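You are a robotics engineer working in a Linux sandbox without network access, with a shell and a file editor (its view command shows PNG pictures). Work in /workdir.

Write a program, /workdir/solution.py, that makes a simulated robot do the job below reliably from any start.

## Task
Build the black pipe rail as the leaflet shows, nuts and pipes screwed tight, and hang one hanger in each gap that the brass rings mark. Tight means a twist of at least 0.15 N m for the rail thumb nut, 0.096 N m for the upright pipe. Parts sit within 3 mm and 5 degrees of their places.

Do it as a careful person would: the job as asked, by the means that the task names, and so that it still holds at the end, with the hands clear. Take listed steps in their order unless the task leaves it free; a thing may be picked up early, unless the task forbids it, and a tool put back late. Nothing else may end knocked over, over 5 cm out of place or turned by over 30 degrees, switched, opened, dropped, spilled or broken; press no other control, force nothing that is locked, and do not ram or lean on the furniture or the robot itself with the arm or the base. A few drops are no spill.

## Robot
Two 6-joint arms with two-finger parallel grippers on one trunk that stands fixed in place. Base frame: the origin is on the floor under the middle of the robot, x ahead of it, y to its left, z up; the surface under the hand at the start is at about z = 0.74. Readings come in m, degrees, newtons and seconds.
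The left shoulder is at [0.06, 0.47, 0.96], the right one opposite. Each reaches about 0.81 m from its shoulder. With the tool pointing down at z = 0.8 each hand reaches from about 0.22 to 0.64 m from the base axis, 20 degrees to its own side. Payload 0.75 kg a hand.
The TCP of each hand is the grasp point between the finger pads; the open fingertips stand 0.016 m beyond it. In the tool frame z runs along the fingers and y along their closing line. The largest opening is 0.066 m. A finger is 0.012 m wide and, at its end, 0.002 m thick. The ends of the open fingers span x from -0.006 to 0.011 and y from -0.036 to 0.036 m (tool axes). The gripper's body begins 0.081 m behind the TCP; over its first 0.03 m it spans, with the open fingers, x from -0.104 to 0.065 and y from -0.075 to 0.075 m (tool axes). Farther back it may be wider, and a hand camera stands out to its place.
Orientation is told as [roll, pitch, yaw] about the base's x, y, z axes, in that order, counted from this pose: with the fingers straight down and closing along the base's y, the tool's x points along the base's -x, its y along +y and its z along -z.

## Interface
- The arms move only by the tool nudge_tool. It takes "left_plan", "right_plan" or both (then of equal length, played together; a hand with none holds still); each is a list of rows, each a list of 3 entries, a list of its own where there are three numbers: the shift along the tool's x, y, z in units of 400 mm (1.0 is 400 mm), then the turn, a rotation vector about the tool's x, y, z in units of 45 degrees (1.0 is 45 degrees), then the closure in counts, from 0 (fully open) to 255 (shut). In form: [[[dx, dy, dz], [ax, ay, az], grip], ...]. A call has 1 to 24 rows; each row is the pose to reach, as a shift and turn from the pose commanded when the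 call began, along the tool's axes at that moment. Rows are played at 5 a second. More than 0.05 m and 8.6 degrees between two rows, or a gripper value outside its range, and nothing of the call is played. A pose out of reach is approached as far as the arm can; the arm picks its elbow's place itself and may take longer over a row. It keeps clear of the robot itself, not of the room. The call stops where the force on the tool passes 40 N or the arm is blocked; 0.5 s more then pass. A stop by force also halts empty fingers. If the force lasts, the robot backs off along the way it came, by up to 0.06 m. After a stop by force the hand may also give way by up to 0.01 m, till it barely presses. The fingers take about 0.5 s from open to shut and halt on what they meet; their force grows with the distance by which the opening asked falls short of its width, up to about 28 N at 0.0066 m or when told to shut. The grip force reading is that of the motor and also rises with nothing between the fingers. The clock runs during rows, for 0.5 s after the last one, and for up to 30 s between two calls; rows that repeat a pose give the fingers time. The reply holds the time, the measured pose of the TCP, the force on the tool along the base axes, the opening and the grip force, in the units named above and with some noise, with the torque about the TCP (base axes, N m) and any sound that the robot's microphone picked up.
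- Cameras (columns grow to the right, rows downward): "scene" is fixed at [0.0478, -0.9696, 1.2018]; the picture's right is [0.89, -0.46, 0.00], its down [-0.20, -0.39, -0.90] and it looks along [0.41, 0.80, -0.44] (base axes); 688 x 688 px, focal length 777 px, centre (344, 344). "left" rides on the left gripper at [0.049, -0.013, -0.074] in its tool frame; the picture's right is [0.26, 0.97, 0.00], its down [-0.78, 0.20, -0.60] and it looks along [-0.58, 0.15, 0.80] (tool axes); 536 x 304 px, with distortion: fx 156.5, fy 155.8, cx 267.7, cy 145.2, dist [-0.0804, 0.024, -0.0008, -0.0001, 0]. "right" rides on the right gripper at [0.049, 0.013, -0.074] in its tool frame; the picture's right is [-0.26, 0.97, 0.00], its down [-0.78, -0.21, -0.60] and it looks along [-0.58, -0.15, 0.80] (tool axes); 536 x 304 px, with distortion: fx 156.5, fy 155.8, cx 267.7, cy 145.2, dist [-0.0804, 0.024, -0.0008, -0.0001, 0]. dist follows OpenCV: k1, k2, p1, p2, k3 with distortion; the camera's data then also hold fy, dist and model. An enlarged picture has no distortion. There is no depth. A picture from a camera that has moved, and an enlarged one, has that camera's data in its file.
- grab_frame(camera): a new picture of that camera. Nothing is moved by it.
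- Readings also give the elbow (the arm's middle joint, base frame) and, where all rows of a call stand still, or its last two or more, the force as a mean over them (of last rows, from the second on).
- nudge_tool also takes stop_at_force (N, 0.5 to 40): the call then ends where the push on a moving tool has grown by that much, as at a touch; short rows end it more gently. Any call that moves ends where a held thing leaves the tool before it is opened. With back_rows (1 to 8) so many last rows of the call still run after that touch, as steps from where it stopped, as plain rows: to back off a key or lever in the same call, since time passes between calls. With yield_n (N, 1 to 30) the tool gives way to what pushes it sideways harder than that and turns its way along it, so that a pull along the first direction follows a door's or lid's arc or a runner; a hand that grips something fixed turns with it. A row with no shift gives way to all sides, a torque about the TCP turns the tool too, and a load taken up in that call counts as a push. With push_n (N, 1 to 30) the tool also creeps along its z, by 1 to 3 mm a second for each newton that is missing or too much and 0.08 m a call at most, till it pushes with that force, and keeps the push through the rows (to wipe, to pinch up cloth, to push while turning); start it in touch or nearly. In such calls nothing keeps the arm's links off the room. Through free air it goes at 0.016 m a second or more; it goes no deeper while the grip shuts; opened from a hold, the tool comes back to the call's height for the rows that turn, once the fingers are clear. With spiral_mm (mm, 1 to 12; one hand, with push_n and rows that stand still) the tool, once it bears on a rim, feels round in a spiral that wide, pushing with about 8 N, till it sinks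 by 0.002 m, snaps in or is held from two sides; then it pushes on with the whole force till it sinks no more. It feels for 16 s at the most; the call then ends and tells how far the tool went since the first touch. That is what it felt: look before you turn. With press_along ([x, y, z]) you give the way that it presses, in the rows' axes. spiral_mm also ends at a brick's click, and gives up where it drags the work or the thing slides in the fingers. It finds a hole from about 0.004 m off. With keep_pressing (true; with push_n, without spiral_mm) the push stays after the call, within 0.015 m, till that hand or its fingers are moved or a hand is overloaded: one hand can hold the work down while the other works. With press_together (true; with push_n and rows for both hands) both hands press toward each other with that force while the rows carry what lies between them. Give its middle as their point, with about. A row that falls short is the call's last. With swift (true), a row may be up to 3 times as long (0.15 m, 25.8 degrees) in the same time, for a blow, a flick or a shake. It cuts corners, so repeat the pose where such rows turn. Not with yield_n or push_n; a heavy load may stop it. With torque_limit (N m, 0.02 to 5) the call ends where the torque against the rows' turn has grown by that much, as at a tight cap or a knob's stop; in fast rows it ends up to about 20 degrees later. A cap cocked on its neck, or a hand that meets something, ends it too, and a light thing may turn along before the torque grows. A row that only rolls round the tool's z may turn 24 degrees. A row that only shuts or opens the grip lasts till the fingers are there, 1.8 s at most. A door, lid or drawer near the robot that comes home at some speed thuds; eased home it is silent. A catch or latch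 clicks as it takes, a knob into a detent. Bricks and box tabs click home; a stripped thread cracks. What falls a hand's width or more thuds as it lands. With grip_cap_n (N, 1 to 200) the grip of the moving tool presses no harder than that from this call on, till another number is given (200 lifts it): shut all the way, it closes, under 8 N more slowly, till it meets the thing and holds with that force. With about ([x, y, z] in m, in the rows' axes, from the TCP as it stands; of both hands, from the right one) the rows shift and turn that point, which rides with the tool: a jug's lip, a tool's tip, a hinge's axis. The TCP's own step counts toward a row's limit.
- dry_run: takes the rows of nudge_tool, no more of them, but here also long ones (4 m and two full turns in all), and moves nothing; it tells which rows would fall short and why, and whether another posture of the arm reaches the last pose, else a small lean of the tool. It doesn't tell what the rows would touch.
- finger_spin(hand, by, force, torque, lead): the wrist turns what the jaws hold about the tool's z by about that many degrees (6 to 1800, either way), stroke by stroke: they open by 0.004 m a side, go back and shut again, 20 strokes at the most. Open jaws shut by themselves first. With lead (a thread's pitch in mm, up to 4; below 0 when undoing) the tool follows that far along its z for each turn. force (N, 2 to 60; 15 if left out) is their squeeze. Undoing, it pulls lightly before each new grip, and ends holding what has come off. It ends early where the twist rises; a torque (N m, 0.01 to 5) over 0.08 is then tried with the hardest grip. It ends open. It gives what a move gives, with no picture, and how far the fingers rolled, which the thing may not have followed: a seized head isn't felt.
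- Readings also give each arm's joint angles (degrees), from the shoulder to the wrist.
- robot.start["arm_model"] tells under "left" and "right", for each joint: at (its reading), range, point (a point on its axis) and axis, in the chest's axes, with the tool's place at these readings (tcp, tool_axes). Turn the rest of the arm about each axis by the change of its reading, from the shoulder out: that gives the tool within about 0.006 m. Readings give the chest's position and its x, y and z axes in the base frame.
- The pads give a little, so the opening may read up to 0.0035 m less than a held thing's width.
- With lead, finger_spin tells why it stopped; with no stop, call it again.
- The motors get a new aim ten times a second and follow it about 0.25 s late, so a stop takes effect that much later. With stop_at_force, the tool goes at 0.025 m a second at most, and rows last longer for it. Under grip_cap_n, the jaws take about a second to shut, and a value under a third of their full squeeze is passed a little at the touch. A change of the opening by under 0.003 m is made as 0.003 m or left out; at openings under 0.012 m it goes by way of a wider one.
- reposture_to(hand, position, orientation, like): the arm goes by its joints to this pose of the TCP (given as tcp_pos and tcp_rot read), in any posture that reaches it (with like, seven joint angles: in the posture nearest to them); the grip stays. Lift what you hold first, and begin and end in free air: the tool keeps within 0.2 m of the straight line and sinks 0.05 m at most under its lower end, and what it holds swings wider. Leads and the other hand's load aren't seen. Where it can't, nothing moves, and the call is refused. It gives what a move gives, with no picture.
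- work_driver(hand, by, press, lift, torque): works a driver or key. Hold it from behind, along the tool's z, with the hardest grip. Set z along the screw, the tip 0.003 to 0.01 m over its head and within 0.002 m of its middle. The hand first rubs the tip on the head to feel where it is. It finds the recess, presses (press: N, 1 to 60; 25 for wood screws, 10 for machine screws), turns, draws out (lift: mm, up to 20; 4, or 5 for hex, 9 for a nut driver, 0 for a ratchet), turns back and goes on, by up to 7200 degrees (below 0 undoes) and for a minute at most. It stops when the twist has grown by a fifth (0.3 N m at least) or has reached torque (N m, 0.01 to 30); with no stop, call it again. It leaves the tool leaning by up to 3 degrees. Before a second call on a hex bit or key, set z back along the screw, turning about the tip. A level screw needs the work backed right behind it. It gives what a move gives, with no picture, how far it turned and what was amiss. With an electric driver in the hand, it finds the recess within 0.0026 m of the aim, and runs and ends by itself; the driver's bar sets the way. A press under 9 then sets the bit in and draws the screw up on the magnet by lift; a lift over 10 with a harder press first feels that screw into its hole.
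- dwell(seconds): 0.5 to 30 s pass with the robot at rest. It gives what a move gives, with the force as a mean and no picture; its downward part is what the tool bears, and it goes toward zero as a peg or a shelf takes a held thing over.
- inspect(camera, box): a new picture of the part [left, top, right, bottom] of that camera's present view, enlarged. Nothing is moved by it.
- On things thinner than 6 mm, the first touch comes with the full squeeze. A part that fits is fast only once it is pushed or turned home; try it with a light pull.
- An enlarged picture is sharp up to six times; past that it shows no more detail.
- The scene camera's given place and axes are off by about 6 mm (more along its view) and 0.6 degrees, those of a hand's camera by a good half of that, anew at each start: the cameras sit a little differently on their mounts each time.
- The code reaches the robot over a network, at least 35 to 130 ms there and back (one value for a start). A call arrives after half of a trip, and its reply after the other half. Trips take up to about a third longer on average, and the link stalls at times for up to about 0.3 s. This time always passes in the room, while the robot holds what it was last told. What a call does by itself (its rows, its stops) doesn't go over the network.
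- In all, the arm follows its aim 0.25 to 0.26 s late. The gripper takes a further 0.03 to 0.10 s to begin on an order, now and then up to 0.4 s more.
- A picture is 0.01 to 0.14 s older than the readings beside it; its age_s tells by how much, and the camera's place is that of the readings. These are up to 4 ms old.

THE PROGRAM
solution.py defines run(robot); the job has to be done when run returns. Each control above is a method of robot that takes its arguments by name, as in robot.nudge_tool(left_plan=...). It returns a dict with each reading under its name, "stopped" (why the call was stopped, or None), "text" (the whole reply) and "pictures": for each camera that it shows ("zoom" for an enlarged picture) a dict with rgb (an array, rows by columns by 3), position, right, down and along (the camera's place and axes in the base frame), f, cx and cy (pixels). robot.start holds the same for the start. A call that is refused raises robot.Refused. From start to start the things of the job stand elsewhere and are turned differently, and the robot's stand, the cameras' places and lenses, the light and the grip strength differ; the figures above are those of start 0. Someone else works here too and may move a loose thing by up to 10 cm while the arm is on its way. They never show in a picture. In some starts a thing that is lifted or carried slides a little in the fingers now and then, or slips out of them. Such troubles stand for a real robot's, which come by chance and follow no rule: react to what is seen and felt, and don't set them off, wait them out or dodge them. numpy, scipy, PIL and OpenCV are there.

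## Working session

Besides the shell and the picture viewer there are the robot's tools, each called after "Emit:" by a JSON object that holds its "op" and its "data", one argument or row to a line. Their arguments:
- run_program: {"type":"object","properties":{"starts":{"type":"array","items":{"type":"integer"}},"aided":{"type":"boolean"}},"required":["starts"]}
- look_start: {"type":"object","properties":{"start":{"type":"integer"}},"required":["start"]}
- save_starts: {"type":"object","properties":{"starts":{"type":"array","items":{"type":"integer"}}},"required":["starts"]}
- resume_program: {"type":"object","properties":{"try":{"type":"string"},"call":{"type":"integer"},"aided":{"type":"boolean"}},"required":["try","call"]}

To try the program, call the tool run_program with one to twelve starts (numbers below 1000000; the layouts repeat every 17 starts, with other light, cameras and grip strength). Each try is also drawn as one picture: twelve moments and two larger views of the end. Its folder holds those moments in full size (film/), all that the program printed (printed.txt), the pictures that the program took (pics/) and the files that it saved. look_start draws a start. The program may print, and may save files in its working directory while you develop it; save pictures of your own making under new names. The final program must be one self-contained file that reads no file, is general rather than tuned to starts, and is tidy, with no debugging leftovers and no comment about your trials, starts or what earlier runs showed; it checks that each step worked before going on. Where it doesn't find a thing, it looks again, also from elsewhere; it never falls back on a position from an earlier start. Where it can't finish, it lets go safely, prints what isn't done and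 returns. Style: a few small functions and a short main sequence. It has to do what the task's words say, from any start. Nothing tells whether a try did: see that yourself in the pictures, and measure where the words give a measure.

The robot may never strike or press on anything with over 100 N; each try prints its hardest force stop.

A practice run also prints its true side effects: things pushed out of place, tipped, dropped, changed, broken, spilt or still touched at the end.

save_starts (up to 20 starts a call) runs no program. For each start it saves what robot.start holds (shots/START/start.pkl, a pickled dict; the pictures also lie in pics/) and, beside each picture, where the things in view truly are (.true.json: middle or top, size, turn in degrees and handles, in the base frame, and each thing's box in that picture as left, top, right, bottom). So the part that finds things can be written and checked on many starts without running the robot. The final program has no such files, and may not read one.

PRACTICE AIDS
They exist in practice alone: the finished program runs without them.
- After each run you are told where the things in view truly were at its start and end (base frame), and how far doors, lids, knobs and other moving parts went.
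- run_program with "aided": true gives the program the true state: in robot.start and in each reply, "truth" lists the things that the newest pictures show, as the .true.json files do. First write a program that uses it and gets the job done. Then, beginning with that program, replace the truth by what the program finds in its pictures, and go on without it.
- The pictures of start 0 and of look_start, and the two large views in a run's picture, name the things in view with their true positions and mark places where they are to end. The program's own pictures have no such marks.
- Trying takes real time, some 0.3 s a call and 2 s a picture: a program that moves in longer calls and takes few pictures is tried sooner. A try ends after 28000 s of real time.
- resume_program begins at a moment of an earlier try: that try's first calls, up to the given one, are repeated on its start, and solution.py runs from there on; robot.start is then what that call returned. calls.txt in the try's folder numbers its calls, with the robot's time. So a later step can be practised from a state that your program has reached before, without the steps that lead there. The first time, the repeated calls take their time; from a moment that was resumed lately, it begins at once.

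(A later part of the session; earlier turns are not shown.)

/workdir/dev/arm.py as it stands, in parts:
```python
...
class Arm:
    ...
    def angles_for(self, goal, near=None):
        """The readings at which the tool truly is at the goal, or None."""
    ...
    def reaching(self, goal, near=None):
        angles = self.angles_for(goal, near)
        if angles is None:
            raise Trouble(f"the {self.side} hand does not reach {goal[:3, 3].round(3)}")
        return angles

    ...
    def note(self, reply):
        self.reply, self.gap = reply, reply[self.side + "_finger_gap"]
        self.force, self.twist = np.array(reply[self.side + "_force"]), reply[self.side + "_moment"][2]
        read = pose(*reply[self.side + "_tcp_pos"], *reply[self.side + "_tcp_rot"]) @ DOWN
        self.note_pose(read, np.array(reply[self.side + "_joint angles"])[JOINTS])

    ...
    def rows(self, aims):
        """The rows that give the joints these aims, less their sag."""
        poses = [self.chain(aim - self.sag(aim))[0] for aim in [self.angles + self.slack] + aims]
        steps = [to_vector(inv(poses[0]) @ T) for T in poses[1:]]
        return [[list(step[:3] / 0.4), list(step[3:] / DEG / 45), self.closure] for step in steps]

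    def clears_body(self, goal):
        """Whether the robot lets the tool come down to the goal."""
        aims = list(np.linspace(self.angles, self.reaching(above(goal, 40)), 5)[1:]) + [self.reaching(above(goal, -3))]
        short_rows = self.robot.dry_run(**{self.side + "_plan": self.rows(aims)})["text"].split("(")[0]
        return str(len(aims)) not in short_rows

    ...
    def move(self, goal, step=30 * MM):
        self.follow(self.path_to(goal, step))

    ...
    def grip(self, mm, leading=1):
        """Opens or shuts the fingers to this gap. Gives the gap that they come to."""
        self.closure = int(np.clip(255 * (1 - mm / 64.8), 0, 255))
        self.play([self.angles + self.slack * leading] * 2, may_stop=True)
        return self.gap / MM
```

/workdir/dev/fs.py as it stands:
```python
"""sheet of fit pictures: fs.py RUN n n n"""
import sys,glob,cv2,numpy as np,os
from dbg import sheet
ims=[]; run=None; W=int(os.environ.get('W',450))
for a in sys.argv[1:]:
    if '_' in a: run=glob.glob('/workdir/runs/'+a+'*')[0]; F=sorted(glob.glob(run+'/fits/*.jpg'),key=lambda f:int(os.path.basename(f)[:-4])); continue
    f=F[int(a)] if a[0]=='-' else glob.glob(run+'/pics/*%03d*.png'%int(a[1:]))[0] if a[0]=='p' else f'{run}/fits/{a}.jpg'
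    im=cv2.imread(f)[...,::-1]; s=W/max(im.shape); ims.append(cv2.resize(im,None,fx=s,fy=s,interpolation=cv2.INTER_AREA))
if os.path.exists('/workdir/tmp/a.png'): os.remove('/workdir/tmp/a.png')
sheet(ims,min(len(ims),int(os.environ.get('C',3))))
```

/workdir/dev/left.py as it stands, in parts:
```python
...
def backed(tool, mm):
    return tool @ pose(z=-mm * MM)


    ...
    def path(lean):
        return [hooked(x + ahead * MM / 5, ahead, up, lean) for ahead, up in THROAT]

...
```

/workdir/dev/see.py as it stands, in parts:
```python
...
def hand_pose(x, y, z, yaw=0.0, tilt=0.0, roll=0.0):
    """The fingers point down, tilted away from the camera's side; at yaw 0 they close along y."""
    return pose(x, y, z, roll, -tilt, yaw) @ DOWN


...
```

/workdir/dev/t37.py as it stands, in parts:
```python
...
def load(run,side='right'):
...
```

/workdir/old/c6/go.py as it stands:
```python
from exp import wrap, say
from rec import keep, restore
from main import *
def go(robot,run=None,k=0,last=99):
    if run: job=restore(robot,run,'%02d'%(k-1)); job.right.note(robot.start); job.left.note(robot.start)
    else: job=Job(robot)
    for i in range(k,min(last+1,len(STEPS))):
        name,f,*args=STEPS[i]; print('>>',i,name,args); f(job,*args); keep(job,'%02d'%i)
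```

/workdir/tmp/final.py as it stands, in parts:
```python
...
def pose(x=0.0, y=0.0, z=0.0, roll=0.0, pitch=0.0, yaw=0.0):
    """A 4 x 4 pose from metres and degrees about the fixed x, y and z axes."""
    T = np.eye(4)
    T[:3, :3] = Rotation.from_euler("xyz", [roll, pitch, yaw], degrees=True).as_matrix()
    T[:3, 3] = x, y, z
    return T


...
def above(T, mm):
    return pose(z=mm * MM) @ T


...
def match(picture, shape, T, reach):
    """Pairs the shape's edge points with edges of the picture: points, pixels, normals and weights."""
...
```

```bash
cd /workdir/dev; awk '$1>985 && $1<1245' ../runs/054_start194/fits.txt | awk '{gsub(/[\[\]]/,""); if (($3-324)^2+($4+291)^2<900 || ($2==232 && $6>0.6 && $4>-300)) print}' | head -30; cat geo.py | sed -n 95,268p
```

```text
1021 136  321.2 -288.2  744.  0.35
1029 128  321.  -289.6  743.8 0.28
1050 136  320.7 -289.   745.1 0.34
1081 136  320.3 -299.3  752.7 0.49
1082 136  320.3 -299.3  752.7 0.49
1096 136  320.3 -285.6  742.5 0.27
1105 128  320.1 -290.3  743.6 0.28
1112 128  321.5 -289.5  744.7 0.31
1119 136  323.4 -290.8  745.9 0.30
1149 136  323.8 -285.8  744.5 0.18
1155 136  320.2 -299.6  752.8 0.47
1156 136  320.2 -299.6  752.8 0.47
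1171 136  320.3 -287.9  743.  0.34
1179 128  322.  -289.1  744.1 0.29
1191 232  430.5 -168.6  758.  0.91
1195 136  320.6 -287.2  745.5 0.37
1208 128  323.5 -295.7  743.9 0.23
1225 136  319.5 -298.6  755.  0.41
1226 136  319.5 -298.6  755.  0.41
1237 128  338.2 -290.3  759.6 0.39
1238 128  338.2 -290.3  759.6 0.39
    def distance(self, points):
        """How near the nearest of the points comes to the solids."""
        return min((points @ planes[:, :3].T + planes[:, 3]).max(1).min() for planes in self.solids)

    def hides(self, points, eye):
        """Which of the points lie behind one of the solids."""
        hidden = np.zeros(len(points), bool)
        rays = unit(eye - points)
        for planes in self.solids:
            depth = points @ planes[:, :3].T + planes[:, 3] + 0.1 * MM
            slope = rays @ planes[:, :3].T + 1e-12
            enter = np.where(slope < 0, -depth / slope, 0).max(1)
            leave = np.where(slope > 0, -depth / slope, np.inf).min(1)
            hidden |= np.minimum(leave, norm(eye - points, axis=1)) > np.maximum(enter, 0)
        return hidden


def solid(corners):
    return Shape(solids=[np.unique(ConvexHull(np.array(corners) * MM).equations.round(9), axis=0)])


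def line(*corners, step=3, face=0):
    """Straight edges through the corners; like all shapes, given in mm. They may run round a face that looks up (1) or down (-1)."""
    edges = []
    for a, b in zip(np.array(corners[:-1], float), np.array(corners[1:], float)):
        n = max(round(norm(b - a) / step), 1)
        normals = (0, 0, face), np.cross(b - a, (0, 0, face))
        edges += [(MM * (a + (b - a) * (k + 0.5) / n), unit(b - a), *normals) for k in range(n)]
    return Shape(edges)


def circle(r, z, x=0, y=0, n=48):
    a = np.arange(n) * 2 * np.pi / n
    c, s = np.cos(a), np.sin(a)
    return Shape(np.stack([MM * np.c_[x + r * c, y + r * s, z + 0 * c], np.c_[-s, c, 0 * c], *np.zeros((2, n, 3))], 1))


def rod(r, z0, z1, x=0, y=0, n=10):
    """An upright cylinder without its rims."""
    axis = MM * np.c_[np.full(n, x), np.full(n, y), z0 + (z1 - z0) * (np.arange(n) + 0.5) / n]
    return Shape(rods=[(axis, r * MM)]) + solid([p for z in (z0, z1) for p in circle(r, z, x, y, 24).edges[:, 0] / MM])


def plank(length, width, thickness, step):
    """A board with its top at z = 0 and the edges of that top."""
    top = [(length / 2 * i, width / 2 * j, 0) for i, j in ((1, 1), (-1, 1), (-1, -1), (1, -1), (1, 1))]
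    return line(*top, step=step, face=1) + solid(top + [(x, y, -thickness) for x, y, _ in top])


def strip(right, left, thickness):
    """A flat strip about z = 0 between two chains of corners."""
    edges = [line(*[(x, y, face * thickness / 2) for x, y in chain[::face]], face=face)
             for chain in (right, left[::-1]) for face in (1, -1)]
    return join(edges + [solid([(x, y, z * thickness / 2) for x, y in right[k:k + 2] + left[k:k + 2] for z in (1, -1)])
                         for k in range(len(right) - 1)])


def join(shapes):
    return sum(shapes, Shape())


# ---------------------------------------------------------------- pictures

class Picture:
    """An undistorted picture, the camera's pose, and what stands in its way (in the camera's frame)."""

    def __init__(self, shot, camera, screen=Shape()):
        self.rgb, self.camera, self.screen = shot["rgb"], camera, screen
        self.f, self.centre = shot["f"], np.array([shot["cx"], shot["cy"]]) - 0.5
        r, g, b = cv2.split(cv2.GaussianBlur(self.rgb.astype(np.float32), (0, 0), 0.8))
        grey = 0.3 * r + 0.59 * g + 0.11 * b
        colour = cv2.merge([grey, 1.5 * (r - g), 0.75 * ((r + g) / 2 - b)])
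        scale = 8 * (cv2.dilate(grey, np.ones((9, 9))) + 30)[..., None]
        gx, gy = cv2.Sobel(colour, -1, 1, 0) / scale, cv2.Sobel(colour, -1, 0, 1) / scale
        self.tensor = cv2.merge([(gx * gx).sum(2), (gx * gy).sum(2), (gy * gy).sum(2)])

    def pixels(self, points):
        local = (points - self.camera[:3, 3]) @ self.camera[:3, :3]
        return self.centre + self.f * local[..., :2] / np.maximum(local[..., 2:], 1e-4)

    def normals(self, points, tangents):
        t = unit(self.pixels(points + 0.1 * MM * tangents) - self.pixels(points))
        return np.stack([t[..., 1], -t[..., 0]], -1)

    def shows(self, points):
        uv = self.pixels(points)
        seen = ((uv > 2) & (uv < np.array(self.rgb.shape[1::-1]) - 3)).all(1)
        seen[seen] = ~self.screen.hides(apply(inv(self.camera), points[seen]), np.zeros(3))
        return seen

    def edges(self, shape, T):
        """The shape's edge points and tangents, in its own frame, that show with the shape at T."""
        eye = apply(inv(T), self.camera[:3, 3])
        points, tangents = shape.outline(eye)
        seen = self.shows(apply(T, points))
        seen[seen] = ~shape.hides(points[seen], eye)
        return points[seen], tangents[seen]

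    def contrast(self, uv, n):
        """How strong an edge with the normal n is at the pixels uv."""
        xx, xy, yy = np.moveaxis(cv2.remap(self.tensor, uv.astype(np.float32), None, cv2.INTER_LINEAR), -1, 0)
        across = xx * n[..., 0] ** 2 + 2 * xy * n[..., 0] * n[..., 1] + yy * n[..., 1] ** 2
        return np.sqrt(np.maximum(across - 3 * (xx + yy - across), 0))

    def nearest_edges(self, uv, n, reach):
        """The offset along n of the best edge near each pixel, and its weight."""
        d = np.arange(-reach - 1, reach + 1.1, 0.5)
        s = self.contrast(uv[:, None] + d[:, None] * n[:, None], n[:, None])
        before, here, after = s[:, :-2], s[:, 1:-1], s[:, 2:]
        weight = ((here > before) & (here >= after)) * edge_worth(here)
        best = np.arange(len(uv)), (weight * np.exp(-(d[1:-1] / reach) ** 2)).argmax(1)
        bend = np.minimum(before[best] - 2 * here[best] + after[best], -1e-9)
        return d[1:-1][best[1]] + np.clip(0.25 * (before[best] - after[best]) / bend, -0.5, 0.5), weight[best]


def edge_worth(contrast):
    return contrast ** 2 / (contrast ** 2 + 0.03 ** 2)


def match(picture, shape, T, reach):
    """Pairs the shape's edge points with edges of the picture: points, pixels, normals and weights."""
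    points, tangents = picture.edges(shape, T)
    if not len(points):
        return points, np.zeros((0, 2)), np.zeros((0, 2)), np.zeros(0)
    uv, n = picture.pixels(apply(T, points)), picture.normals(apply(T, points), tangents @ T[:3, :3].T)
    offset, weight = picture.nearest_edges(uv, n, reach)
    return points, uv + offset[:, None] * n, n, weight


def adjust(misses, weights, x, spread, reach):
    """Robust least squares of the pixel misses(x), with x held near zero by its spread. Gives x and its covariance."""
    for _ in range(3):
        r = misses(x)
        J = np.array([(misses(x + 1e-3 * step) - r) / 1e-3 for step in np.diag(spread)]).T
        w = 0.5 * weights / (1 + (3 * r / reach) ** 2) ** 2
        information = J.T @ (J * w[:, None]) + np.eye(len(x))
        x = x - spread * np.linalg.solve(information, J.T @ (w * r) + x / spread)
    return x, inv(information) * np.outer(spread, spread)


def refine(pictures, shape, guess, spread, reaches=(6, 4, 3, 2, 2)):
    """The pose near the guess at which the shape's edges lie on those of the pictures, and the share that do."""
    x, spread = np.zeros(6), np.array(spread) * np.repeat([MM, DEG], 3)
    for reach in reaches:
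        pairs = [match(picture, shape, guess @ from_vector(x), reach) for picture in pictures]
        weights = np.concatenate([pair[3] for pair in pairs])

        def misses(x):
            T = guess @ from_vector(x)
            return np.concatenate([((picture.pixels(apply(T, points)) - uv) * n).sum(1)
                                   for picture, (points, uv, n, _) in zip(pictures, pairs)])
        x, _ = adjust(misses, weights, x, spread, reach)
    return guess @ from_vector(x), (weights * (abs(misses(x)) < 1.2)).sum() / max(len(weights), 20)


def scores(picture, shape, T, shifts):
    """How well the shape fits the picture at T plus each of the shifts."""
    points, tangents = picture.edges(shape, T)
    if len(points) < 10:
        return np.zeros(len(shifts))
    points, tangents = apply(T, points), tangents @ T[:3, :3].T
    n = picture.normals(points, tangents)
    return np.concatenate([edge_worth(picture.contrast(picture.pixels(points + some[:, None]), n)).sum(1)
                           for some in np.array_split(shifts, len(shifts) // 4000 + 1)])


def search(pictures, shape, guess, span, turns=(0,), step=None):
    """The best pose on a grid of shifts within span (mm along the guess's axes) and of turns about its z."""
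    step = step or max(1.5 * norm(p.camera[:3, 3] - guess[:3, 3]) / p.f / MM for p in pictures)
    grid = np.meshgrid(*[np.arange(-(s // step), s // step + 1) * step * MM for s in span])
    shifts = np.stack(grid, -1).reshape(-1, 3) @ guess[:3, :3].T
    table = np.array([sum(scores(p, shape, guess @ pose(yaw=turn), shifts) for p in pictures) for turn in turns])
    turn, shift = np.unravel_index(table.argmax(), table.shape)
    return pose(*shifts[shift]) @ guess @ pose(yaw=turns[turn])
```

```bash
cd /workdir/dev; W=330 C=4 python fs.py 054_start194 1021 1029 1050 1081 1082 1155 1156 1191; sed -n 24,40p ../runs/054_start194/out.txt | cut -c1-200
```

```text
  lower 11.7 left 1.5 owed 2.7 dF 13.1 [1.  1.5 0.2]
  lower 8.8 left 3.1 owed 4.7 dF 10.2 [0.4 3.1 0.2]
take collar [ 367.4 -236.1  740.7] [ 0.5  0.7 -0.1  0.2 -0.2  0. ] 0.84 tilt 0
  lower 8.8 left -0.8 owed -0.1 dF 0.8 [0.5 0.8 0.3]
  lower 9.0 left 3.1 owed 4.6 dF 7.0 [1.3 3.1 0.4]
  pulled [ 2.  1. -5.] [ 6.3  7.6 -6. ] gap 0.0051 0.0051
base [ 0.44 -0.19] -178 off 0.031 plan 00
  pulled [ 3.  5. -2.] [13.9  9.1 -3.4] gap 0.0075 0.0078
base [ 0.42 -0.21] 178 off 0.002 plan 
== 01: call 411 t=475 cpu=117 23:33
>> 2 a flange
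take flange [ 431.8 -348.8  744.5] [-1.8 -0.4 -0.3 -0.  -0.1 -0.3] 0.76 tilt 0
  lower 11.9 left -0.5 owed -1.7 dF -0.9 [1.  0.5 0.1]
   flange 0.1 0.75 0.75
  at [-0.3  0.6 22.9  0.2  0.2  0.2]
  lower 9.0 left 0.3 owed -1.5 dF 0.9 [0.9 0.3 0.3]
   flange -0.4 0.71 0.69
```

View /workdir/tmp/a.png

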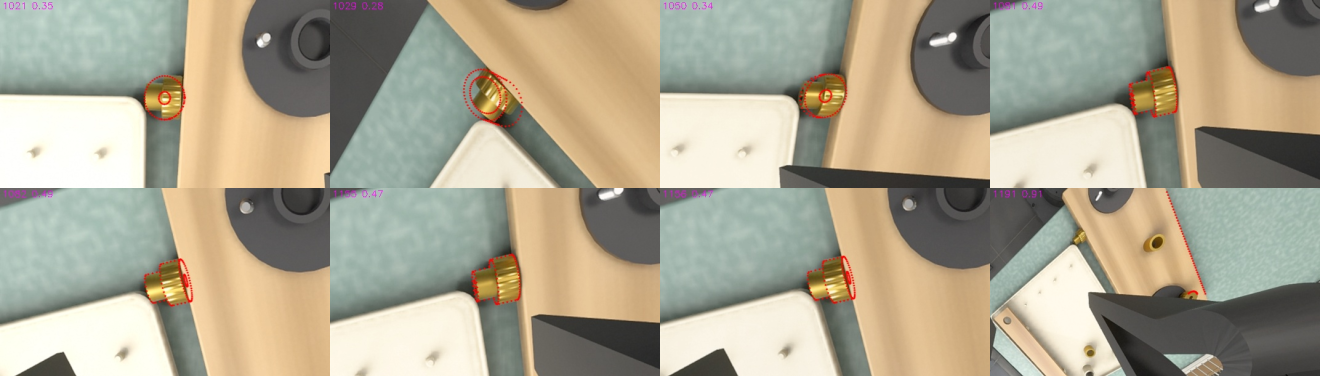

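```bash
cd /workdir; cp solution.py tmp/stub.py; cat > solution.py <<'E'
import sys; sys.path.insert(0,'/workdir/dev')
from go import *
@wrap
def run(robot):
    job=Job(robot); arm=job.left
    print(arm.limits)
    arm.move(REST['left'])
    for y in (0.10,0.15,0.19,0.23,0.27,0.31):
      for x in (0.19,0.21,0.23,0.25,0.28):
        row=[]
        for tilt in (54,48,42,36,30):
            T=pose(x,y,TRAY,yaw=90)@hand_pose(-1*MM,0,45*MM,180,tilt)@pose(-3*MM,0,-16*MM)
            s=''
            for G in (T,backed(T,45)):
                a=arm.angles_for(G)
                if a is None: s+='n'; continue
                aims=list(np.linspace(arm.angles,arm.reaching(above(G,40)) if arm.angles_for(above(G,40)) is not None else a,5)[1:])+[a]
                t=robot.dry_run(left_plan=arm.rows(aims))['text']
                s+='x' if '5' in t.split('(')[0] else '.'
                if s=='x' and tilt==54 and x==0.21: print(t,a.round())
            row.append(s)
        print(y,x,row)
E
cat dev/exp.py | head -30
```

```text
"""dev helpers for aided experiments"""
from arm import *
from dbg import draw, sheet, U, pickle, fit_dims
from rec import Rec
import traceback
ERR={0:[-0.1,-0.01,0.15,0.04,0.39,-0.93,0.82,1.7,4.65,-0.07,0.54,0],4:[-0.43,0.41,-0.22,-0.3,1.4,-0.29,0.34,1.83,-3.7,0.15,-0.11,0],13:[1.74,0.49,-0.43,-4.36,0.04,3.27,-2.98,-1.5,-1.64,0.18,0.13,0]}
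def start_no():
    import os; return int(os.getcwd().split('start')[-1].split('_')[0])
def known(a):
    e=np.array(ERR[start_no()],float); e[6:]/=U; a.errors=e
def truth(r,n): return [pose(*t['centre'][:2],t['foot_top_z'][0],yaw=t['yaw']) for t in r['truth'] if t['name']==n]
def wrap(f):
    def run(robot):
        import contextlib
        robot=Rec(robot)
        with open('out.txt','w',buffering=1) as o, contextlib.redirect_stdout(o):
            try: f(robot)
            except Exception as e: print('EXC',' < '.join(f'{f.name}:{f.lineno}' for f in traceback.extract_tb(e.__traceback__)[:0:-1]),repr(e))
        robot.save(); print(open('out.txt').read().strip().split('\n')[-1][:200])
    return run
def shot(pic,items,name):
    cv2.imwrite(f'dbg_{name}.png',draw(pic,items,name,sc=1)[...,::-1])
def find(a,shape,guess,span=8,turns=(0,),spread=(5,5,3,.5,.5,3),name=None,pts=None):
    p=a.look(apply(guess,shape.edges[:,0]) if pts is None else pts,span*MM)
    T=search([p],shape,guess,(span,span,0),turns); T,s=refine([p],shape,T,spread)
    print('find',name,to_vector(inv(guess)@T)*U,'%.2f'%s)
    if name: shot(p,[(shape,T)],name)
    return T
def upright(T): return pose(*T[:3,3],yaw=yaw_of(T))
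def say(a,t=""): print(t,(a.tool[:3,3]*1e3).round(1),"F",a.reply[a.side+"_force"],"M",a.reply[a.side+"_moment"],"gap",a.gap,a.reply["stopped"],[l for l in a.reply["text"].split("\n") if not l.startswith(("left","right","chest","time","stopped"))] or "")
```

Emit:
{"op": "run_program", "data": {
  "starts": [181]
}}

```text
start 181: the program ran to its end; ended at 27 s after 280 calls; force stops 0; side effects: none; picture: runs/055_start181/film.png
truly, at the start (base frame, m): oak base middle [0.391, -0.106, 0.761], turned -84.0 degrees; pipe flange middle [0.327, -0.355, 0.752], turned -92.0 degrees; brass collar middle [0.267, -0.281, 0.75], turned 89.0 degrees; pipe flange middle [0.323, -0.447, 0.752], turned -92.0 degrees; brass collar middle [0.42, -0.423, 0.754], turned -82.0 degrees; oak brace middle [0.368, -0.521, 0.763], turned -2.0 degrees; top rail middle [0.365, 0.314, 0.765], turned 3.0 degrees; small hanger middle [0.246, 0.19, 0.796], turned 3.0 degrees; small hanger middle [0.279, 0.192, 0.796], turned 3.0 degrees; small hanger middle [0.313, 0.194, 0.796], turned 3.0 degrees; small hanger middle [0.347, 0.195, 0.796], turned 3.0 degrees; small hanger middle [0.381, 0.197, 0.796], turned 3.0 degrees; small hanger middle [0.415, 0.199, 0.796], turned 3.0 degrees; rail thumb nut middle [0.251, -0.333, 0.754], turned -92.0 degrees; rail thumb nut middle [0.249, -0.376, 0.754], turned -92.0 degrees; upright pipe middle [0.49, -0.362, 0.819], turned -92.0 degrees
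truly, at the end (base frame, m): oak base middle [0.391, -0.106, 0.761], turned -84.0 degrees; pipe flange middle [0.327, -0.355, 0.752], turned -92.0 degrees; brass collar middle [0.267, -0.281, 0.75], turned 89.0 degrees; pipe flange middle [0.323, -0.447, 0.752], turned -92.0 degrees; brass collar middle [0.42, -0.423, 0.754], turned -82.0 degrees; oak brace middle [0.368, -0.521, 0.763], turned -2.0 degrees; top rail middle [0.365, 0.314, 0.765], turned 3.0 degrees; small hanger middle [0.246, 0.19, 0.796], turned 3.0 degrees; small hanger middle [0.279, 0.192, 0.796], turned 3.0 degrees; small hanger middle [0.313, 0.194, 0.796], turned 3.0 degrees; small hanger middle [0.347, 0.195, 0.796], turned 3.0 degrees; small hanger middle [0.381, 0.197, 0.796], turned 3.0 degrees; small hanger middle [0.415, 0.199, 0.796], turned 3.0 degrees; rail thumb nut middle [0.251, -0.333, 0.754], turned -92.0 degrees; rail thumb nut middle [0.249, -0.376, 0.754], turned -92.0 degrees; upright pipe middle [0.49, -0.362, 0.819], turned -92.0 degrees
0.31 0.28 ['..', '..', '..', '..', '..']
```

```bash
cd /workdir; cp tmp/stub.py solution.py; cut -c1-420 runs/055_start181/out.txt; cd dev; python - <<'E'
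import glob,json,numpy as np
# first/last hanger positions over all saved starts
import pickle
for d in sorted(glob.glob('/workdir/shots/*'),key=lambda s:int(s.split('/')[-1]))[:20]:
    H={}
    for f in glob.glob(d+'/**/*.true.json',recursive=True):
        j=json.load(open(f)); j=j if isinstance(j,list) else j.get('things',j)
        for t in j:
            if 'hanger' in t['name']: c=t.get('centre') or t.get('middle'); H[round(c[0],2)]=c
    if H: print(d.split('/')[-1],len(H),np.round(H[min(H)][:2],3),np.round(H[max(H)][:2],3),end=' | ')
E
```

```text
[[-175.  175.]
 [-104.   70.]
 [   2.  178.]
 [-175.  175.]
 [-105.  126.]
 [-175.  175.]]
0.1 0.19 ['xx', 'xx', 'xx', 'xx', 'xx']
left hand would fall short: row 4, 5 (row 4: the arm would meet the robot's body; short by 0.008 m and 2.0 degrees; no clear posture reaches the last pose from here) [  53.   24.  142.  135.   44. -168.]
0.1 0.21 ['xx', 'xx', 'xx', 'xx', 'xx']
0.1 0.23 ['x.', 'x.', 'x.', 'x.', 'x.']
0.1 0.25 ['..', '..', '..', '..', '..']
0.1 0.28 ['..', '..', '..', '..', '..']
0.15 0.19 ['nx', 'xx', 'xx', 'xx', 'xx']
left hand would fall short: row 4, 5 (row 4: the arm would meet the robot's body; short by 0.009 m and 3.0 degrees; no clear posture reaches the last pose from here) [  45.   22.  150.  130.   49. -172.]
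0.15 0.21 ['xx', 'xx', 'xx', 'xx', 'xx']
0.15 0.23 ['xx', 'x.', 'x.', 'x.', 'x.']
0.15 0.25 ['..', '..', '..', '..', '..']
0.15 0.28 ['..', '..', '..', '..', '..']
0.19 0.19 ['nn', 'xx', 'xx', 'xx', 'xx']
0.19 0.21 ['nx', 'xx', 'xx', 'xx', 'xx']
0.19 0.23 ['xx', 'x.', 'x.', 'x.', 'x.']
0.19 0.25 ['..', '..', '..', '..', '..']
0.19 0.28 ['..', '..', '..', '..', '..']
0.23 0.19 ['nn', 'nx', 'xx', 'xx', 'xx']
0.23 0.21 ['nx', 'xx', 'xx', 'xx', 'xx']
0.23 0.23 ['nx', 'x.', 'x.', 'x.', 'x.']
0.23 0.25 ['..', '..', '..', '..', '..']
0.23 0.28 ['..', '..', '..', '..', '..']
0.27 0.19 ['xn', 'nx', 'xx', 'xx', 'xx']
0.27 0.21 ['nx', 'nx', 'xx', 'xx', 'xx']
0.27 0.23 ['nx', 'x.', 'x.', 'x.', 'x.']
0.27 0.25 ['n.', '..', '..', '..', '..']
0.27 0.28 ['..', '..', '..', '..', '..']
0.31 0.19 ['xn', 'nx', 'xx', 'xx', 'xx']
0.31 0.21 ['nx', 'nx', 'xx', 'xx', 'xx']
0.31 0.23 ['nx', 'xx', 'x.', 'x.', 'x.']
0.31 0.25 ['n.', '..', '..', '..', '..']
0.31 0.28 ['..', '..', '..', '..', '..']
0 6 [0.298 0.15 ] [0.468 0.138] | 1 6 [0.351 0.139] [0.521 0.144] | 2 6 [0.342 0.145] [0.512 0.151] | 3 6 [0.353 0.207] [0.523 0.21 ] | 4 6 [0.301 0.214] [0.471 0.208] | 5 6 [0.299 0.188] [0.469 0.197] | 6 6 [0.35  0.151] [0.52  0.147] | 7 6 [0.351 0.195] [0.521 0.198] | 8 6 [0.292 0.145] [0.462 0.133] | 9 6 [0.245 0.195] [0.415 0.195] | 10 6 [0.296 0.101] [0.465 0.11 ] | 11 6 [0.246 0.19 ] [0.415 0.199] | 12 6 [0.295 0.145] [0.465 0.145] | 13 6 [0.251 0.206] [0.42 0.2 ] | 14 6 [0.311 0.2  ] [0.481 0.201] | 15 6 [0.309 0.188] [0.479 0.191] | 16 6 [0.251 0.092] [0.421 0.087] | 
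```

```bash
cd /workdir; cat > solution.py <<'E'
import sys; sys.path.insert(0,'/workdir/dev')
from go import *
@wrap
def run(robot):
    job=Job(robot); arm=job.left
    arm.move(REST['left']); arm.grip(18)
    def ok(G):
        a=arm.angles_for(G)
        if a is None or arm.angles_for(above(G,40)) is None: return False
        return arm.clears_body(G)
    for y in (0.10,0.2):
      for name,f in [('plain',lambda v:pose()),('up',lambda v:None),('roll',lambda v:pose(roll=v)),('-roll',lambda v:pose(roll=-v))]:
        row=[]
        for v in ((0,) if name=='plain' else (8,16,24)):
            lo,hi=0.17,0.30
            for _ in range(6):
                x=(lo+hi)/2
                G=pose(x,y,TRAY,yaw=90)@hand_pose(-1*MM,0,45*MM,180,54)
                G=(above(G,v) if name=='up' else G@f(v))@pose(-3*MM,0,-16*MM)
                if ok(G): hi=x
                else: lo=x
            row.append((v,round(hi*1e3),(G[:3,2]).round(2).tolist()))
        print(y,name,row)
    r=robot.reposture_to(hand='left',position=[0.3,0.3,1.05],orientation=[0,0,0]); print(r['text'])
    G=pose(0.2,0.2,TRAY,yaw=90)@hand_pose(-1*MM,0,45*MM,180,54)@pose(-3*MM,0,-16*MM)
    arm.note(r); arm.slack*=0; arm.move(pose(0.02,0,0.1)@G); print(arm.reply['text'][-300:]); arm.move(pose(0.02,0,0.04)@G);print(arm.reply['text'], arm.slack)
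    arm.move(pose(0.0,0,0.02)@G);print(arm.reply['text'], arm.slack)
    arm.move(pose(0.0,0,0.15)@G);print(arm.reply['text'], arm.slack)
E
```

```text
(no output)
```

Emit:
{"op": "run_program", "data": {
  "starts": [181]
}}

```text
start 181: the program ran to its end; ended at 8 s after 44 calls; force stops 0; side effects: none; picture: runs/056_start181/film.png
truly, at the start (base frame, m): oak base middle [0.391, -0.106, 0.761], turned -84.0 degrees; pipe flange middle [0.327, -0.355, 0.752], turned -92.0 degrees; brass collar middle [0.267, -0.281, 0.75], turned 89.0 degrees; pipe flange middle [0.323, -0.447, 0.752], turned -92.0 degrees; brass collar middle [0.42, -0.423, 0.754], turned -82.0 degrees; oak brace middle [0.368, -0.521, 0.763], turned -2.0 degrees; top rail middle [0.365, 0.314, 0.765], turned 3.0 degrees; small hanger middle [0.246, 0.19, 0.796], turned 3.0 degrees; small hanger middle [0.279, 0.192, 0.796], turned 3.0 degrees; small hanger middle [0.313, 0.194, 0.796], turned 3.0 degrees; small hanger middle [0.347, 0.195, 0.796], turned 3.0 degrees; small hanger middle [0.381, 0.197, 0.796], turned 3.0 degrees; small hanger middle [0.415, 0.199, 0.796], turned 3.0 degrees; rail thumb nut middle [0.251, -0.333, 0.754], turned -92.0 degrees; rail thumb nut middle [0.249, -0.376, 0.754], turned -92.0 degrees; upright pipe middle [0.49, -0.362, 0.819], turned -92.0 degrees
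truly, at the end (base frame, m): oak base middle [0.391, -0.106, 0.761], turned -84.0 degrees; pipe flange middle [0.327, -0.355, 0.752], turned -92.0 degrees; brass collar middle [0.267, -0.281, 0.75], turned 89.0 degrees; pipe flange middle [0.323, -0.447, 0.752], turned -92.0 degrees; brass collar middle [0.42, -0.423, 0.754], turned -82.0 degrees; oak brace middle [0.368, -0.521, 0.763], turned -2.0 degrees; top rail middle [0.365, 0.314, 0.765], turned 3.0 degrees; small hanger middle [0.246, 0.19, 0.796], turned 3.0 degrees; small hanger middle [0.279, 0.192, 0.796], turned 3.0 degrees; small hanger middle [0.313, 0.194, 0.796], turned 3.0 degrees; small hanger middle [0.347, 0.195, 0.796], turned 3.0 degrees; small hanger middle [0.381, 0.197, 0.796], turned 3.0 degrees; small hanger middle [0.415, 0.199, 0.796], turned 3.0 degrees; rail thumb nut middle [0.251, -0.333, 0.754], turned -92.0 degrees; rail thumb nut middle [0.249, -0.376, 0.754], turned -92.0 degrees; upright pipe middle [0.49, -0.362, 0.819], turned -92.0 degrees
EXC reaching:83 < clears_body:148 < ok:10 < run:20 Trouble('the left hand does not reach [0.27 0.11 0.8 ]')
```

```bash
cd /workdir; cp tmp/stub.py solution.py; cut -c1-330 runs/056_start181/out.txt | grep -v "^right\|^chest\|^time\|left_finger\|left_elbow\|left_moment"
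```

```text
0.1 plain [(0, 249, [-0.0, -0.81, -0.59])]
0.1 up [(8, 215, [-0.0, -0.81, -0.59]), (16, 215, [-0.0, -0.81, -0.59]), (24, 213, [-0.0, -0.81, -0.59])]
0.1 roll [(8, 205, [-0.14, -0.8, -0.58]), (16, 196, [-0.28, -0.78, -0.57]), (24, 188, [-0.41, -0.74, -0.54])]
EXC reaching:83 < clears_body:148 < ok:10 < run:20 Trouble('the left hand does not reach [0.27 0.11 0.8 ]')
```

```bash
cd /workdir/dev; python - <<'E'
import pickle,glob,collections,re
L=pickle.load(open('/workdir/runs/054_start181/log.pkl','rb'))
print(L[2118][2]['text']); print([k for k in L[2118][2]])
C=collections.Counter()
for f in glob.glob('/workdir/runs/054*/log.pkl'):
    for n,kw,r,t in pickle.load(open(f,'rb')):
        for l in r.get('text','').split('\n'):
            if n=='nudge_tool' and not re.match(r'(left|right)_\w+( angles)?:|chest|time',l): C[re.sub(r'-?[\d.]+','#',l)[:200]]+=1
for l,c in C.most_common(): print(c,l)
E
```

```text
time: 2688.8
left_tcp_pos: [0.2283, 0.2044, 0.8055]
left_tcp_rot: [1.1, -53.1, -93.2]
left_force: [-1.9, 3.1, 4.9]
left_moment: [0.14, 0.01, 0.03]
left_finger_gap: 0.0181
left_finger_force: 0.0
left_joint angles: [31.4, 19.8, 0.0, 151.5, 113.4, 49.2, -170.9]
left_elbow: [0.1949, 0.3881, 1.2219]
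left hand out of reach, approached as far as the arm can: row 1 (row 1: the arm would meet the robot's body; short by 0.012 m and 0.0 degrees)
right_tcp_pos: [0.411, -0.1871, 1.082]
right_tcp_rot: [-0.9, -23.4, 98.3]
right_force: [3.7, 1.6, -0.6]
right_moment: [0.03, 0.05, 0.01]
right_finger_gap: 0.0659
right_finger_force: 0.0
right_joint angles: [29.6, 10.6, 0.0, 75.3, 21.4, 84.6, -68.8]
right_elbow: [0.1591, -0.4141, 1.2441]
left joints allow a turn about the tool's z of: [0.0, -30.0]
chest position: [0.0001, -0.0, 0.9602]
chest axes: [[1.0, 0.0, 0.0], [0.0, 1.0, 0.0], [0.0, 0.0, 1.0]]
['stopped', 'text', 'time', 'left_tcp_pos', 'left_tcp_rot', 'left_force', 'left_moment', 'left_finger_gap', 'left_finger_force', 'left_joint angles', 'left_elbow', 'left hand out of reach, approached as far as the arm can', 'right_tcp_pos', 'right_tcp_rot', 'right_force', 'right_moment', 'right_finger_gap', 'right_finger_force', 'right_joint angles', 'right_elbow', "left joints allow a turn about the tool's z of", 'chest position', 'chest axes']
13349 right joints allow a turn about the tool's z of: [#, #]
2160 left joints allow a turn about the tool's z of: [#, #]
1273 left_mean force: [#, #, #]
1273 right_mean force: [#, #, #]
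76 stopped in row # (right hand): the torque grew by the amount asked; the commanded pose is now the measured one
17 left hand out of reach, approached as far as the arm can: row # (row #: the arm would meet the robot's body; short by # m and # degrees)
6 the right tool went since the first touch: [#, #, #]
6 stopped in row # (right hand): it sank and bears again, or is held from two sides; the commanded pose is now the measured one
4 stopped in row # (right hand): the held thing left the tool; the commanded pose is now the measured one
2 left hand out of reach, approached as far as the arm can: row # (row #: joint # at its end (# is at the shoulder); short by # m and # degrees)
1 heard: thud
1 right hand out of reach, approached as far as the arm can: row # (row #: the arm would meet the robot's body; short by # m and # degrees)
```

```bash
cd /workdir; for s in 188 184; do echo == $s; grep -B4 -A6 "TROUBLE" runs/054_start$s/out.txt | grep -v "^  regrip" | cut -c1-190; done | head -90
```

```text
== 188
  lower 10.5 left -1.1 owed 3.9 dF 1.2 [1.2 1.1 0.4]
  inhand [ 24.3   2.8  -1.1   1.  -11.2   0.1] 0.61 0.016
  in [ 25.3   3.6   1.2   1.2 -11.3   0.3]
  inhand [ 1.8  1.1  0.3  0.5 -0.9  0.3] 0.76 0.016
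TROUBLE call 1023 Trouble('the right hand does not reach [ 0.57 -0.26  0.92]') reaching < arrive < enter < put < fit_part
  at [ 0.2  0.8 11.6  0.2 -0.2 -0.1]
  lower 7.6 left -0.4 owed -1.2 dF 1.0 [0.3 0.4 0.2]
  in [-0.2  0.1  3.9  0.   0.1  0.1]
--
>> 16 a hanger
row [379.9 143.  744.9] 0.85 [0.06 0.24 0.12 0.5  0.79 0.86]
  side [ 2.2  1.6 -0.6 -0.3  0.1 -0.2] 0.48
  side [-2.4  0.5  0.  -0.4  0.   1.2] 0.29
TROUBLE call 1648 Trouble('the hanger is no longer where it was') fetch_hanger < hang
  watch [ 0.6  1.  -1.  -0.   0.   0.1] 0.79
hung [ 0.1 -7.2 -0.  -0.3 -0.5  0.5] 0.09
row [380.  143.4 745. ] 0.89 [0.06 0.29 0.15 0.49 0.77 0.89]
  side [ 7.5  2.8 -0.9 -0.3 -0.  -0.5] 0.48
  side [-2.4 -0.1  0.1 -0.7  0.   1.2] 0.22
TROUBLE call 1679 Trouble('the hanger is no longer where it was') fetch_hanger < hang
  watch [ 0.5  0.1 -0.5 -0.   0.   0.1] 0.76
hung [ 0.4 -6.7 -0.2  0.  -0.6  0.6] 0.08
row [380.  144.2 744.8] 0.85 [0.07 0.31 0.15 0.46 0.77 0.86]
  side [-0.2 -0.  -0.4 -0.1 -0.2 -0.2] 0.68
  side [-2.5 -0.9  0.1 -0.2  0.   0.3] 0.62
 1.2,1.1 0.3,0.3 1.1,0.4 1.5,0.4 0.3,0.4  lifted 0.0044 [ 5.2 -3.1 -5.9]
== 184
base [ 0.45 -0.08] 135 off 0.163 plan 33333333333333
  pulled [-4.  5. -7.] [ 3.1 10.4 -4.3] gap 0.0053 0.0051
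base [ 0.4  -0.13] 158 off 0.057 plan 3333333
take nut [ 264.2 -205.3  739.6] [-6.8  9.7 -0.1 -0.  -0.  -0. ] 0.00 tilt 0
TROUBLE call 179 Trouble('the nut is no longer where it was') take < slide < slide_to_right_hand
survey b(434,-504) c(489,-350) c(456,-418) f(381,-342) f(383,-434) n(245,-266) n(304,-327) n(307,-455) n(306,-412) p(542,-337) p(542,-427)
base [ 0.4  -0.13] 158 off 0.057 plan 333333
take nut [ 245.4 -266.9  739. ] [ 0.3 -0.5 -0.6 -1.  -0.4 -0. ] 0.90 tilt 0
  lower 8.1 left -0.9 owed -1.9 dF 0.1 [2.6 0.9 0.9]
  lower 8.3 left 2.8 owed 4.8 dF 10.0 [0.2 2.8 0.2]
  pulled [-2.  4. -6.] [ 0.3  6.  -0.5] gap 0.0051 0.0051
--
hung [-2.1 -0.3  1.4 -0.4  0.6 -0. ] 0.80
== 20: call 2141 t=2737 cpu=166 00:16
>> 21 a hanger
  side [ 1.3 -3.9 -0.4 -0.1  0.1 -0. ] 0.16
TROUBLE call 2147 Trouble('the hanger is no longer where it was') fetch_hanger < hang
  watch [ 0.8 -0.6 -1.1  0.  -0.   0.1] 0.50
hung [ 1.8 -7.6  0.8  0.6 -0.3  0.6] 0.12
row [317.7 201.4 743.1] 0.73 [0.05 0.12 0.23 0.1  0.45 0.73]
  side [-0.1 -1.1  0.9 -0.1  0.1 -0.1] 0.69
  side [ 1.3 -0.2  0.6 -0.2  0.   0.3] 0.66
 0.8,1.1 0.4,1.2 0.1,1.1 1.0,1.5 1.6,0.0  lifted 0.0044 [ 4.8 -0.9 -6.3]
```

```bash
cd /workdir; for s in 177 173 180; do echo == $s; sed -n '/>> 13/,/== 13/p' runs/054_start$s/out.txt | cut -c1-150 | awk '/^base/{printf "%s", $0; getline; print $0; next}{print}'; done; grep -h "^row" runs/05[34]*/out.txt runs/04[2-9]*/out.txt | cut -c1-70 | sed 's/row \[//' | awk '{printf "%s | ", $0; if (NR%2==0) print ""}'
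```

```text
== 177
>> 13 sliding the base within the left hand's reach
survey 
base [ 0.43 -0.21] -5 off 0.180 plan 111111111  pulled [ 10. -15.  -0.] [-10.6 -13.5   1.1] gap 0.0432 0.0432
base [ 0.45 -0.12] 11 off 0.032 plan 11  pulled [ 13. -16.  -1.] [-11.  -17.3   2.5] gap 0.0432 0.0432
base [ 0.45 -0.11] 14 off 0.014 plan 1  pulled [  9. -17.  -2.] [-12.8 -16.4   2.5] gap 0.0432 0.0432
base [ 0.45 -0.11] 14 off 0.014 plan 1  pulled [ 10. -16.  -2.] [-12.3 -17.3   2.3] gap 0.0432 0.0432
base [ 0.45 -0.11] 14 off 0.014 plan 1  pulled [ 10. -16.  -1.] [-13.6 -16.4   2.8] gap 0.0432 0.0432
base [ 0.45 -0.11] 14 off 0.014 plan 1  pulled [ 10. -17.  -1.] [-14.9 -18.6   4.4] gap 0.0432 0.0432
base [ 0.45 -0.11] 14 off 0.014 plan 1  pulled [ 10. -16.  -0.] [-12.1 -16.5   3.7] gap 0.0432 0.0432
base [ 0.45 -0.11] 14 off 0.013 plan 1  pulled [ 11. -16.  -0.] [-13.6 -16.3   2.1] gap 0.0432 0.0432
base [ 0.45 -0.11] 14 off 0.013 plan 1  pulled [  9. -17.  -1.] [-12.9 -18.    2.7] gap 0.0432 0.0432
base [ 0.45 -0.11] 14 off 0.013 plan 1  pulled [  9. -17.  -2.] [-12.5 -16.2   1.3] gap 0.0432 0.0432
base [ 0.45 -0.11] 14 off 0.013 plan 1  pulled [ 10. -17.  -2.] [-13.1 -16.7   0.5] gap 0.0432 0.0432
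base [ 0.45 -0.11] 14 off 0.013 plan 1  pulled [ 10. -17.  -1.] [-12.1 -15.9   2.6] gap 0.0432 0.0432
base [ 0.45 -0.11] 14 off 0.012 plan 1  pulled [ 11. -16.  -1.] [-12.1 -16.6   0.8] gap 0.0432 0.0432
base [ 0.45 -0.11] 15 off 0.009 plan 1  pulled [ 3. -9.  1.] [-14.6 -16.4   0.2] gap 0.0432 0.0432
base [ 0.45 -0.1 ] 17 off 0.000 plan == 13: call 1758 t=2500 cpu=158 00:15
== 173
>> 13 sliding the base within the left hand's reach
survey 
base [ 0.42 -0.2 ] -4 off 0.163 plan 111111111  pulled [ 10. -15.   1.] [ -9.4 -12.9  -0.3] gap 0.0432 0.0432
base [ 0.45 -0.12] 11 off 0.030 plan 11  pulled [  6. -11.  -1.] [-14.7 -17.5   0.1] gap 0.0432 0.0432
base [ 0.46 -0.1 ] 16 off 0.006 plan 0  pulled [  7. -11.  -1.] [ -7.4 -14.3   0.8] gap 0.0432 0.0433
base [ 0.45 -0.09] 14 off 0.007 plan 0  pulled [  7. -11.  -0.] [ -8.6 -13.5   1.3] gap 0.0432 0.0435
base [ 0.45 -0.09] 11 off 0.008 plan 0  pulled [14. -4. -1.] [16.7 10.8 -3.7] gap 0.0432 0.0432
base [ 0.45 -0.09] 11 off 0.006 plan 0  pulled [  8. -11.  -0.] [ -6.7 -14.1   1.8] gap 0.0432 0.0433
base [ 0.44 -0.09] 9 off 0.007 plan 1  pulled [  4. -10.   0.] [-15.6 -19.3   0.6] gap 0.0432 0.0432
base [ 0.44 -0.08] 11 off 0.000 plan == 13: call 1489 t=1957 cpu=132 00:04
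== 180
>> 13 sliding the base within the left hand's reach
survey 
base [ 0.41 -0.22] -1 off 0.156 plan 1111111  pulled [  9. -15.  -1.] [ -9.3 -14.2   1.4] gap 0.0432 0.0432
base [ 0.42 -0.13] 14 off 0.010 plan 1  pulled [ 10. -17.  -2.] [-10.7 -16.3   4. ] gap 0.0432 0.0432
base [ 0.42 -0.13] 14 off 0.009 plan 0  pulled [ 16. -11.   1.] [14.8  4.5 -3.1] gap 0.0432 0.0433
base [ 0.42 -0.13] 14 off 0.010 plan 0  pulled [11. -6. -2.] [12.5  7.3 -3.4] gap 0.0432 0.0433
base [ 0.41 -0.13] 12 off 0.007 plan 0  pulled [  7. -11.   1.] [ -3.8 -12.4   3.2] gap 0.0432 0.0433
base [ 0.41 -0.12] 10 off 0.007 plan 0  pulled [  9. -10.   1.] [ -4.5 -13.3   4. ] gap 0.0432 0.0433
base [ 0.41 -0.12] 8 off 0.008 plan 1  pulled [-4. -4. -1.] [-13.9 -17.   -1.1] gap 0.0432 0.0432
base [ 0.41 -0.11] 10 off 0.000 plan == 13: call 1691 t=2359 cpu=102 00:14
366.5 216.3 744.9] 0.89 [0.22 0.11 0.38 0.68 0.69 0.89] | 363.  190.6 745.4] 0.93 [0.05 0.15 0.37 0.75 0.72 0.95] | 
359.2 134.5 744.7] 0.89 [0.1  0.14 0.3  0.7  0.66 0.89] | 354.6 195.1 745. ] 0.87 [0.23 0.35 0.7  0.75 0.74 0.9 ] | 
395.5 118.8 744.2] 0.79 [0.17 0.36 0.63 0.53 0.73 0.84] | 417.  202.3 743.1] 0.72 [0.67 0.67 0.72 0.89 0.74 0.71] | 
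354.3  89.9 745.3] 0.87 [0.26 0.47 0.62 0.56 0.67 0.88] | 361.7 138.8 744.7] 0.92 [0.08 0.13 0.33 0.69 0.64 0.92] | 
386.6 208.2 744.8] 0.84 [0.06 0.24 0.1  0.36 0.77 0.86] | 385.  188.9 744.6] 0.83 [0.09 0.26 0.12 0.4  0.8  0.86] | 
361.4 111.6 745.2] 0.91 [0.11 0.27 0.35 0.63 0.83 0.9 ] | 377.7 191.9 745.4] 0.94 [0.33 0.66 0.71 0.7  0.72 0.94] | 
412.1 189.3 744.2] 0.73 [0.64 0.67 0.72 0.76 0.9  0.72] | 397.1 141.6 743.1] 0.68 [0.26 0.36 0.7  0.7  0.87 0.69] | 
386.6 203.  744.9] 0.82 [0.25 0.08 0.44 0.44 0.79 0.83] | 317.7 201.4 743.1] 0.73 [0.05 0.12 0.23 0.1  0.45 0.73] | 
379.9 143.  744.9] 0.85 [0.06 0.24 0.12 0.5  0.79 0.86] | 380.  143.4 745. ] 0.89 [0.06 0.29 0.15 0.49 0.77 0.89] | 
380.  144.2 744.8] 0.85 [0.07 0.31 0.15 0.46 0.77 0.86] | 383.5 193.5 744.6] 0.77 [0.27 0.69 0.55 0.5  0.76 0.78] | 
383.3 199.4 744.7] 0.84 [0.24 0.73 0.73 0.55 0.74 0.84] | 375.  195.9 745. ] 0.86 [0.21 0.07 0.35 0.65 0.72 0.84] | 
360.1 140.7 744.8] 0.88 [0.07 0.12 0.3  0.69 0.84 0.87] | 
```

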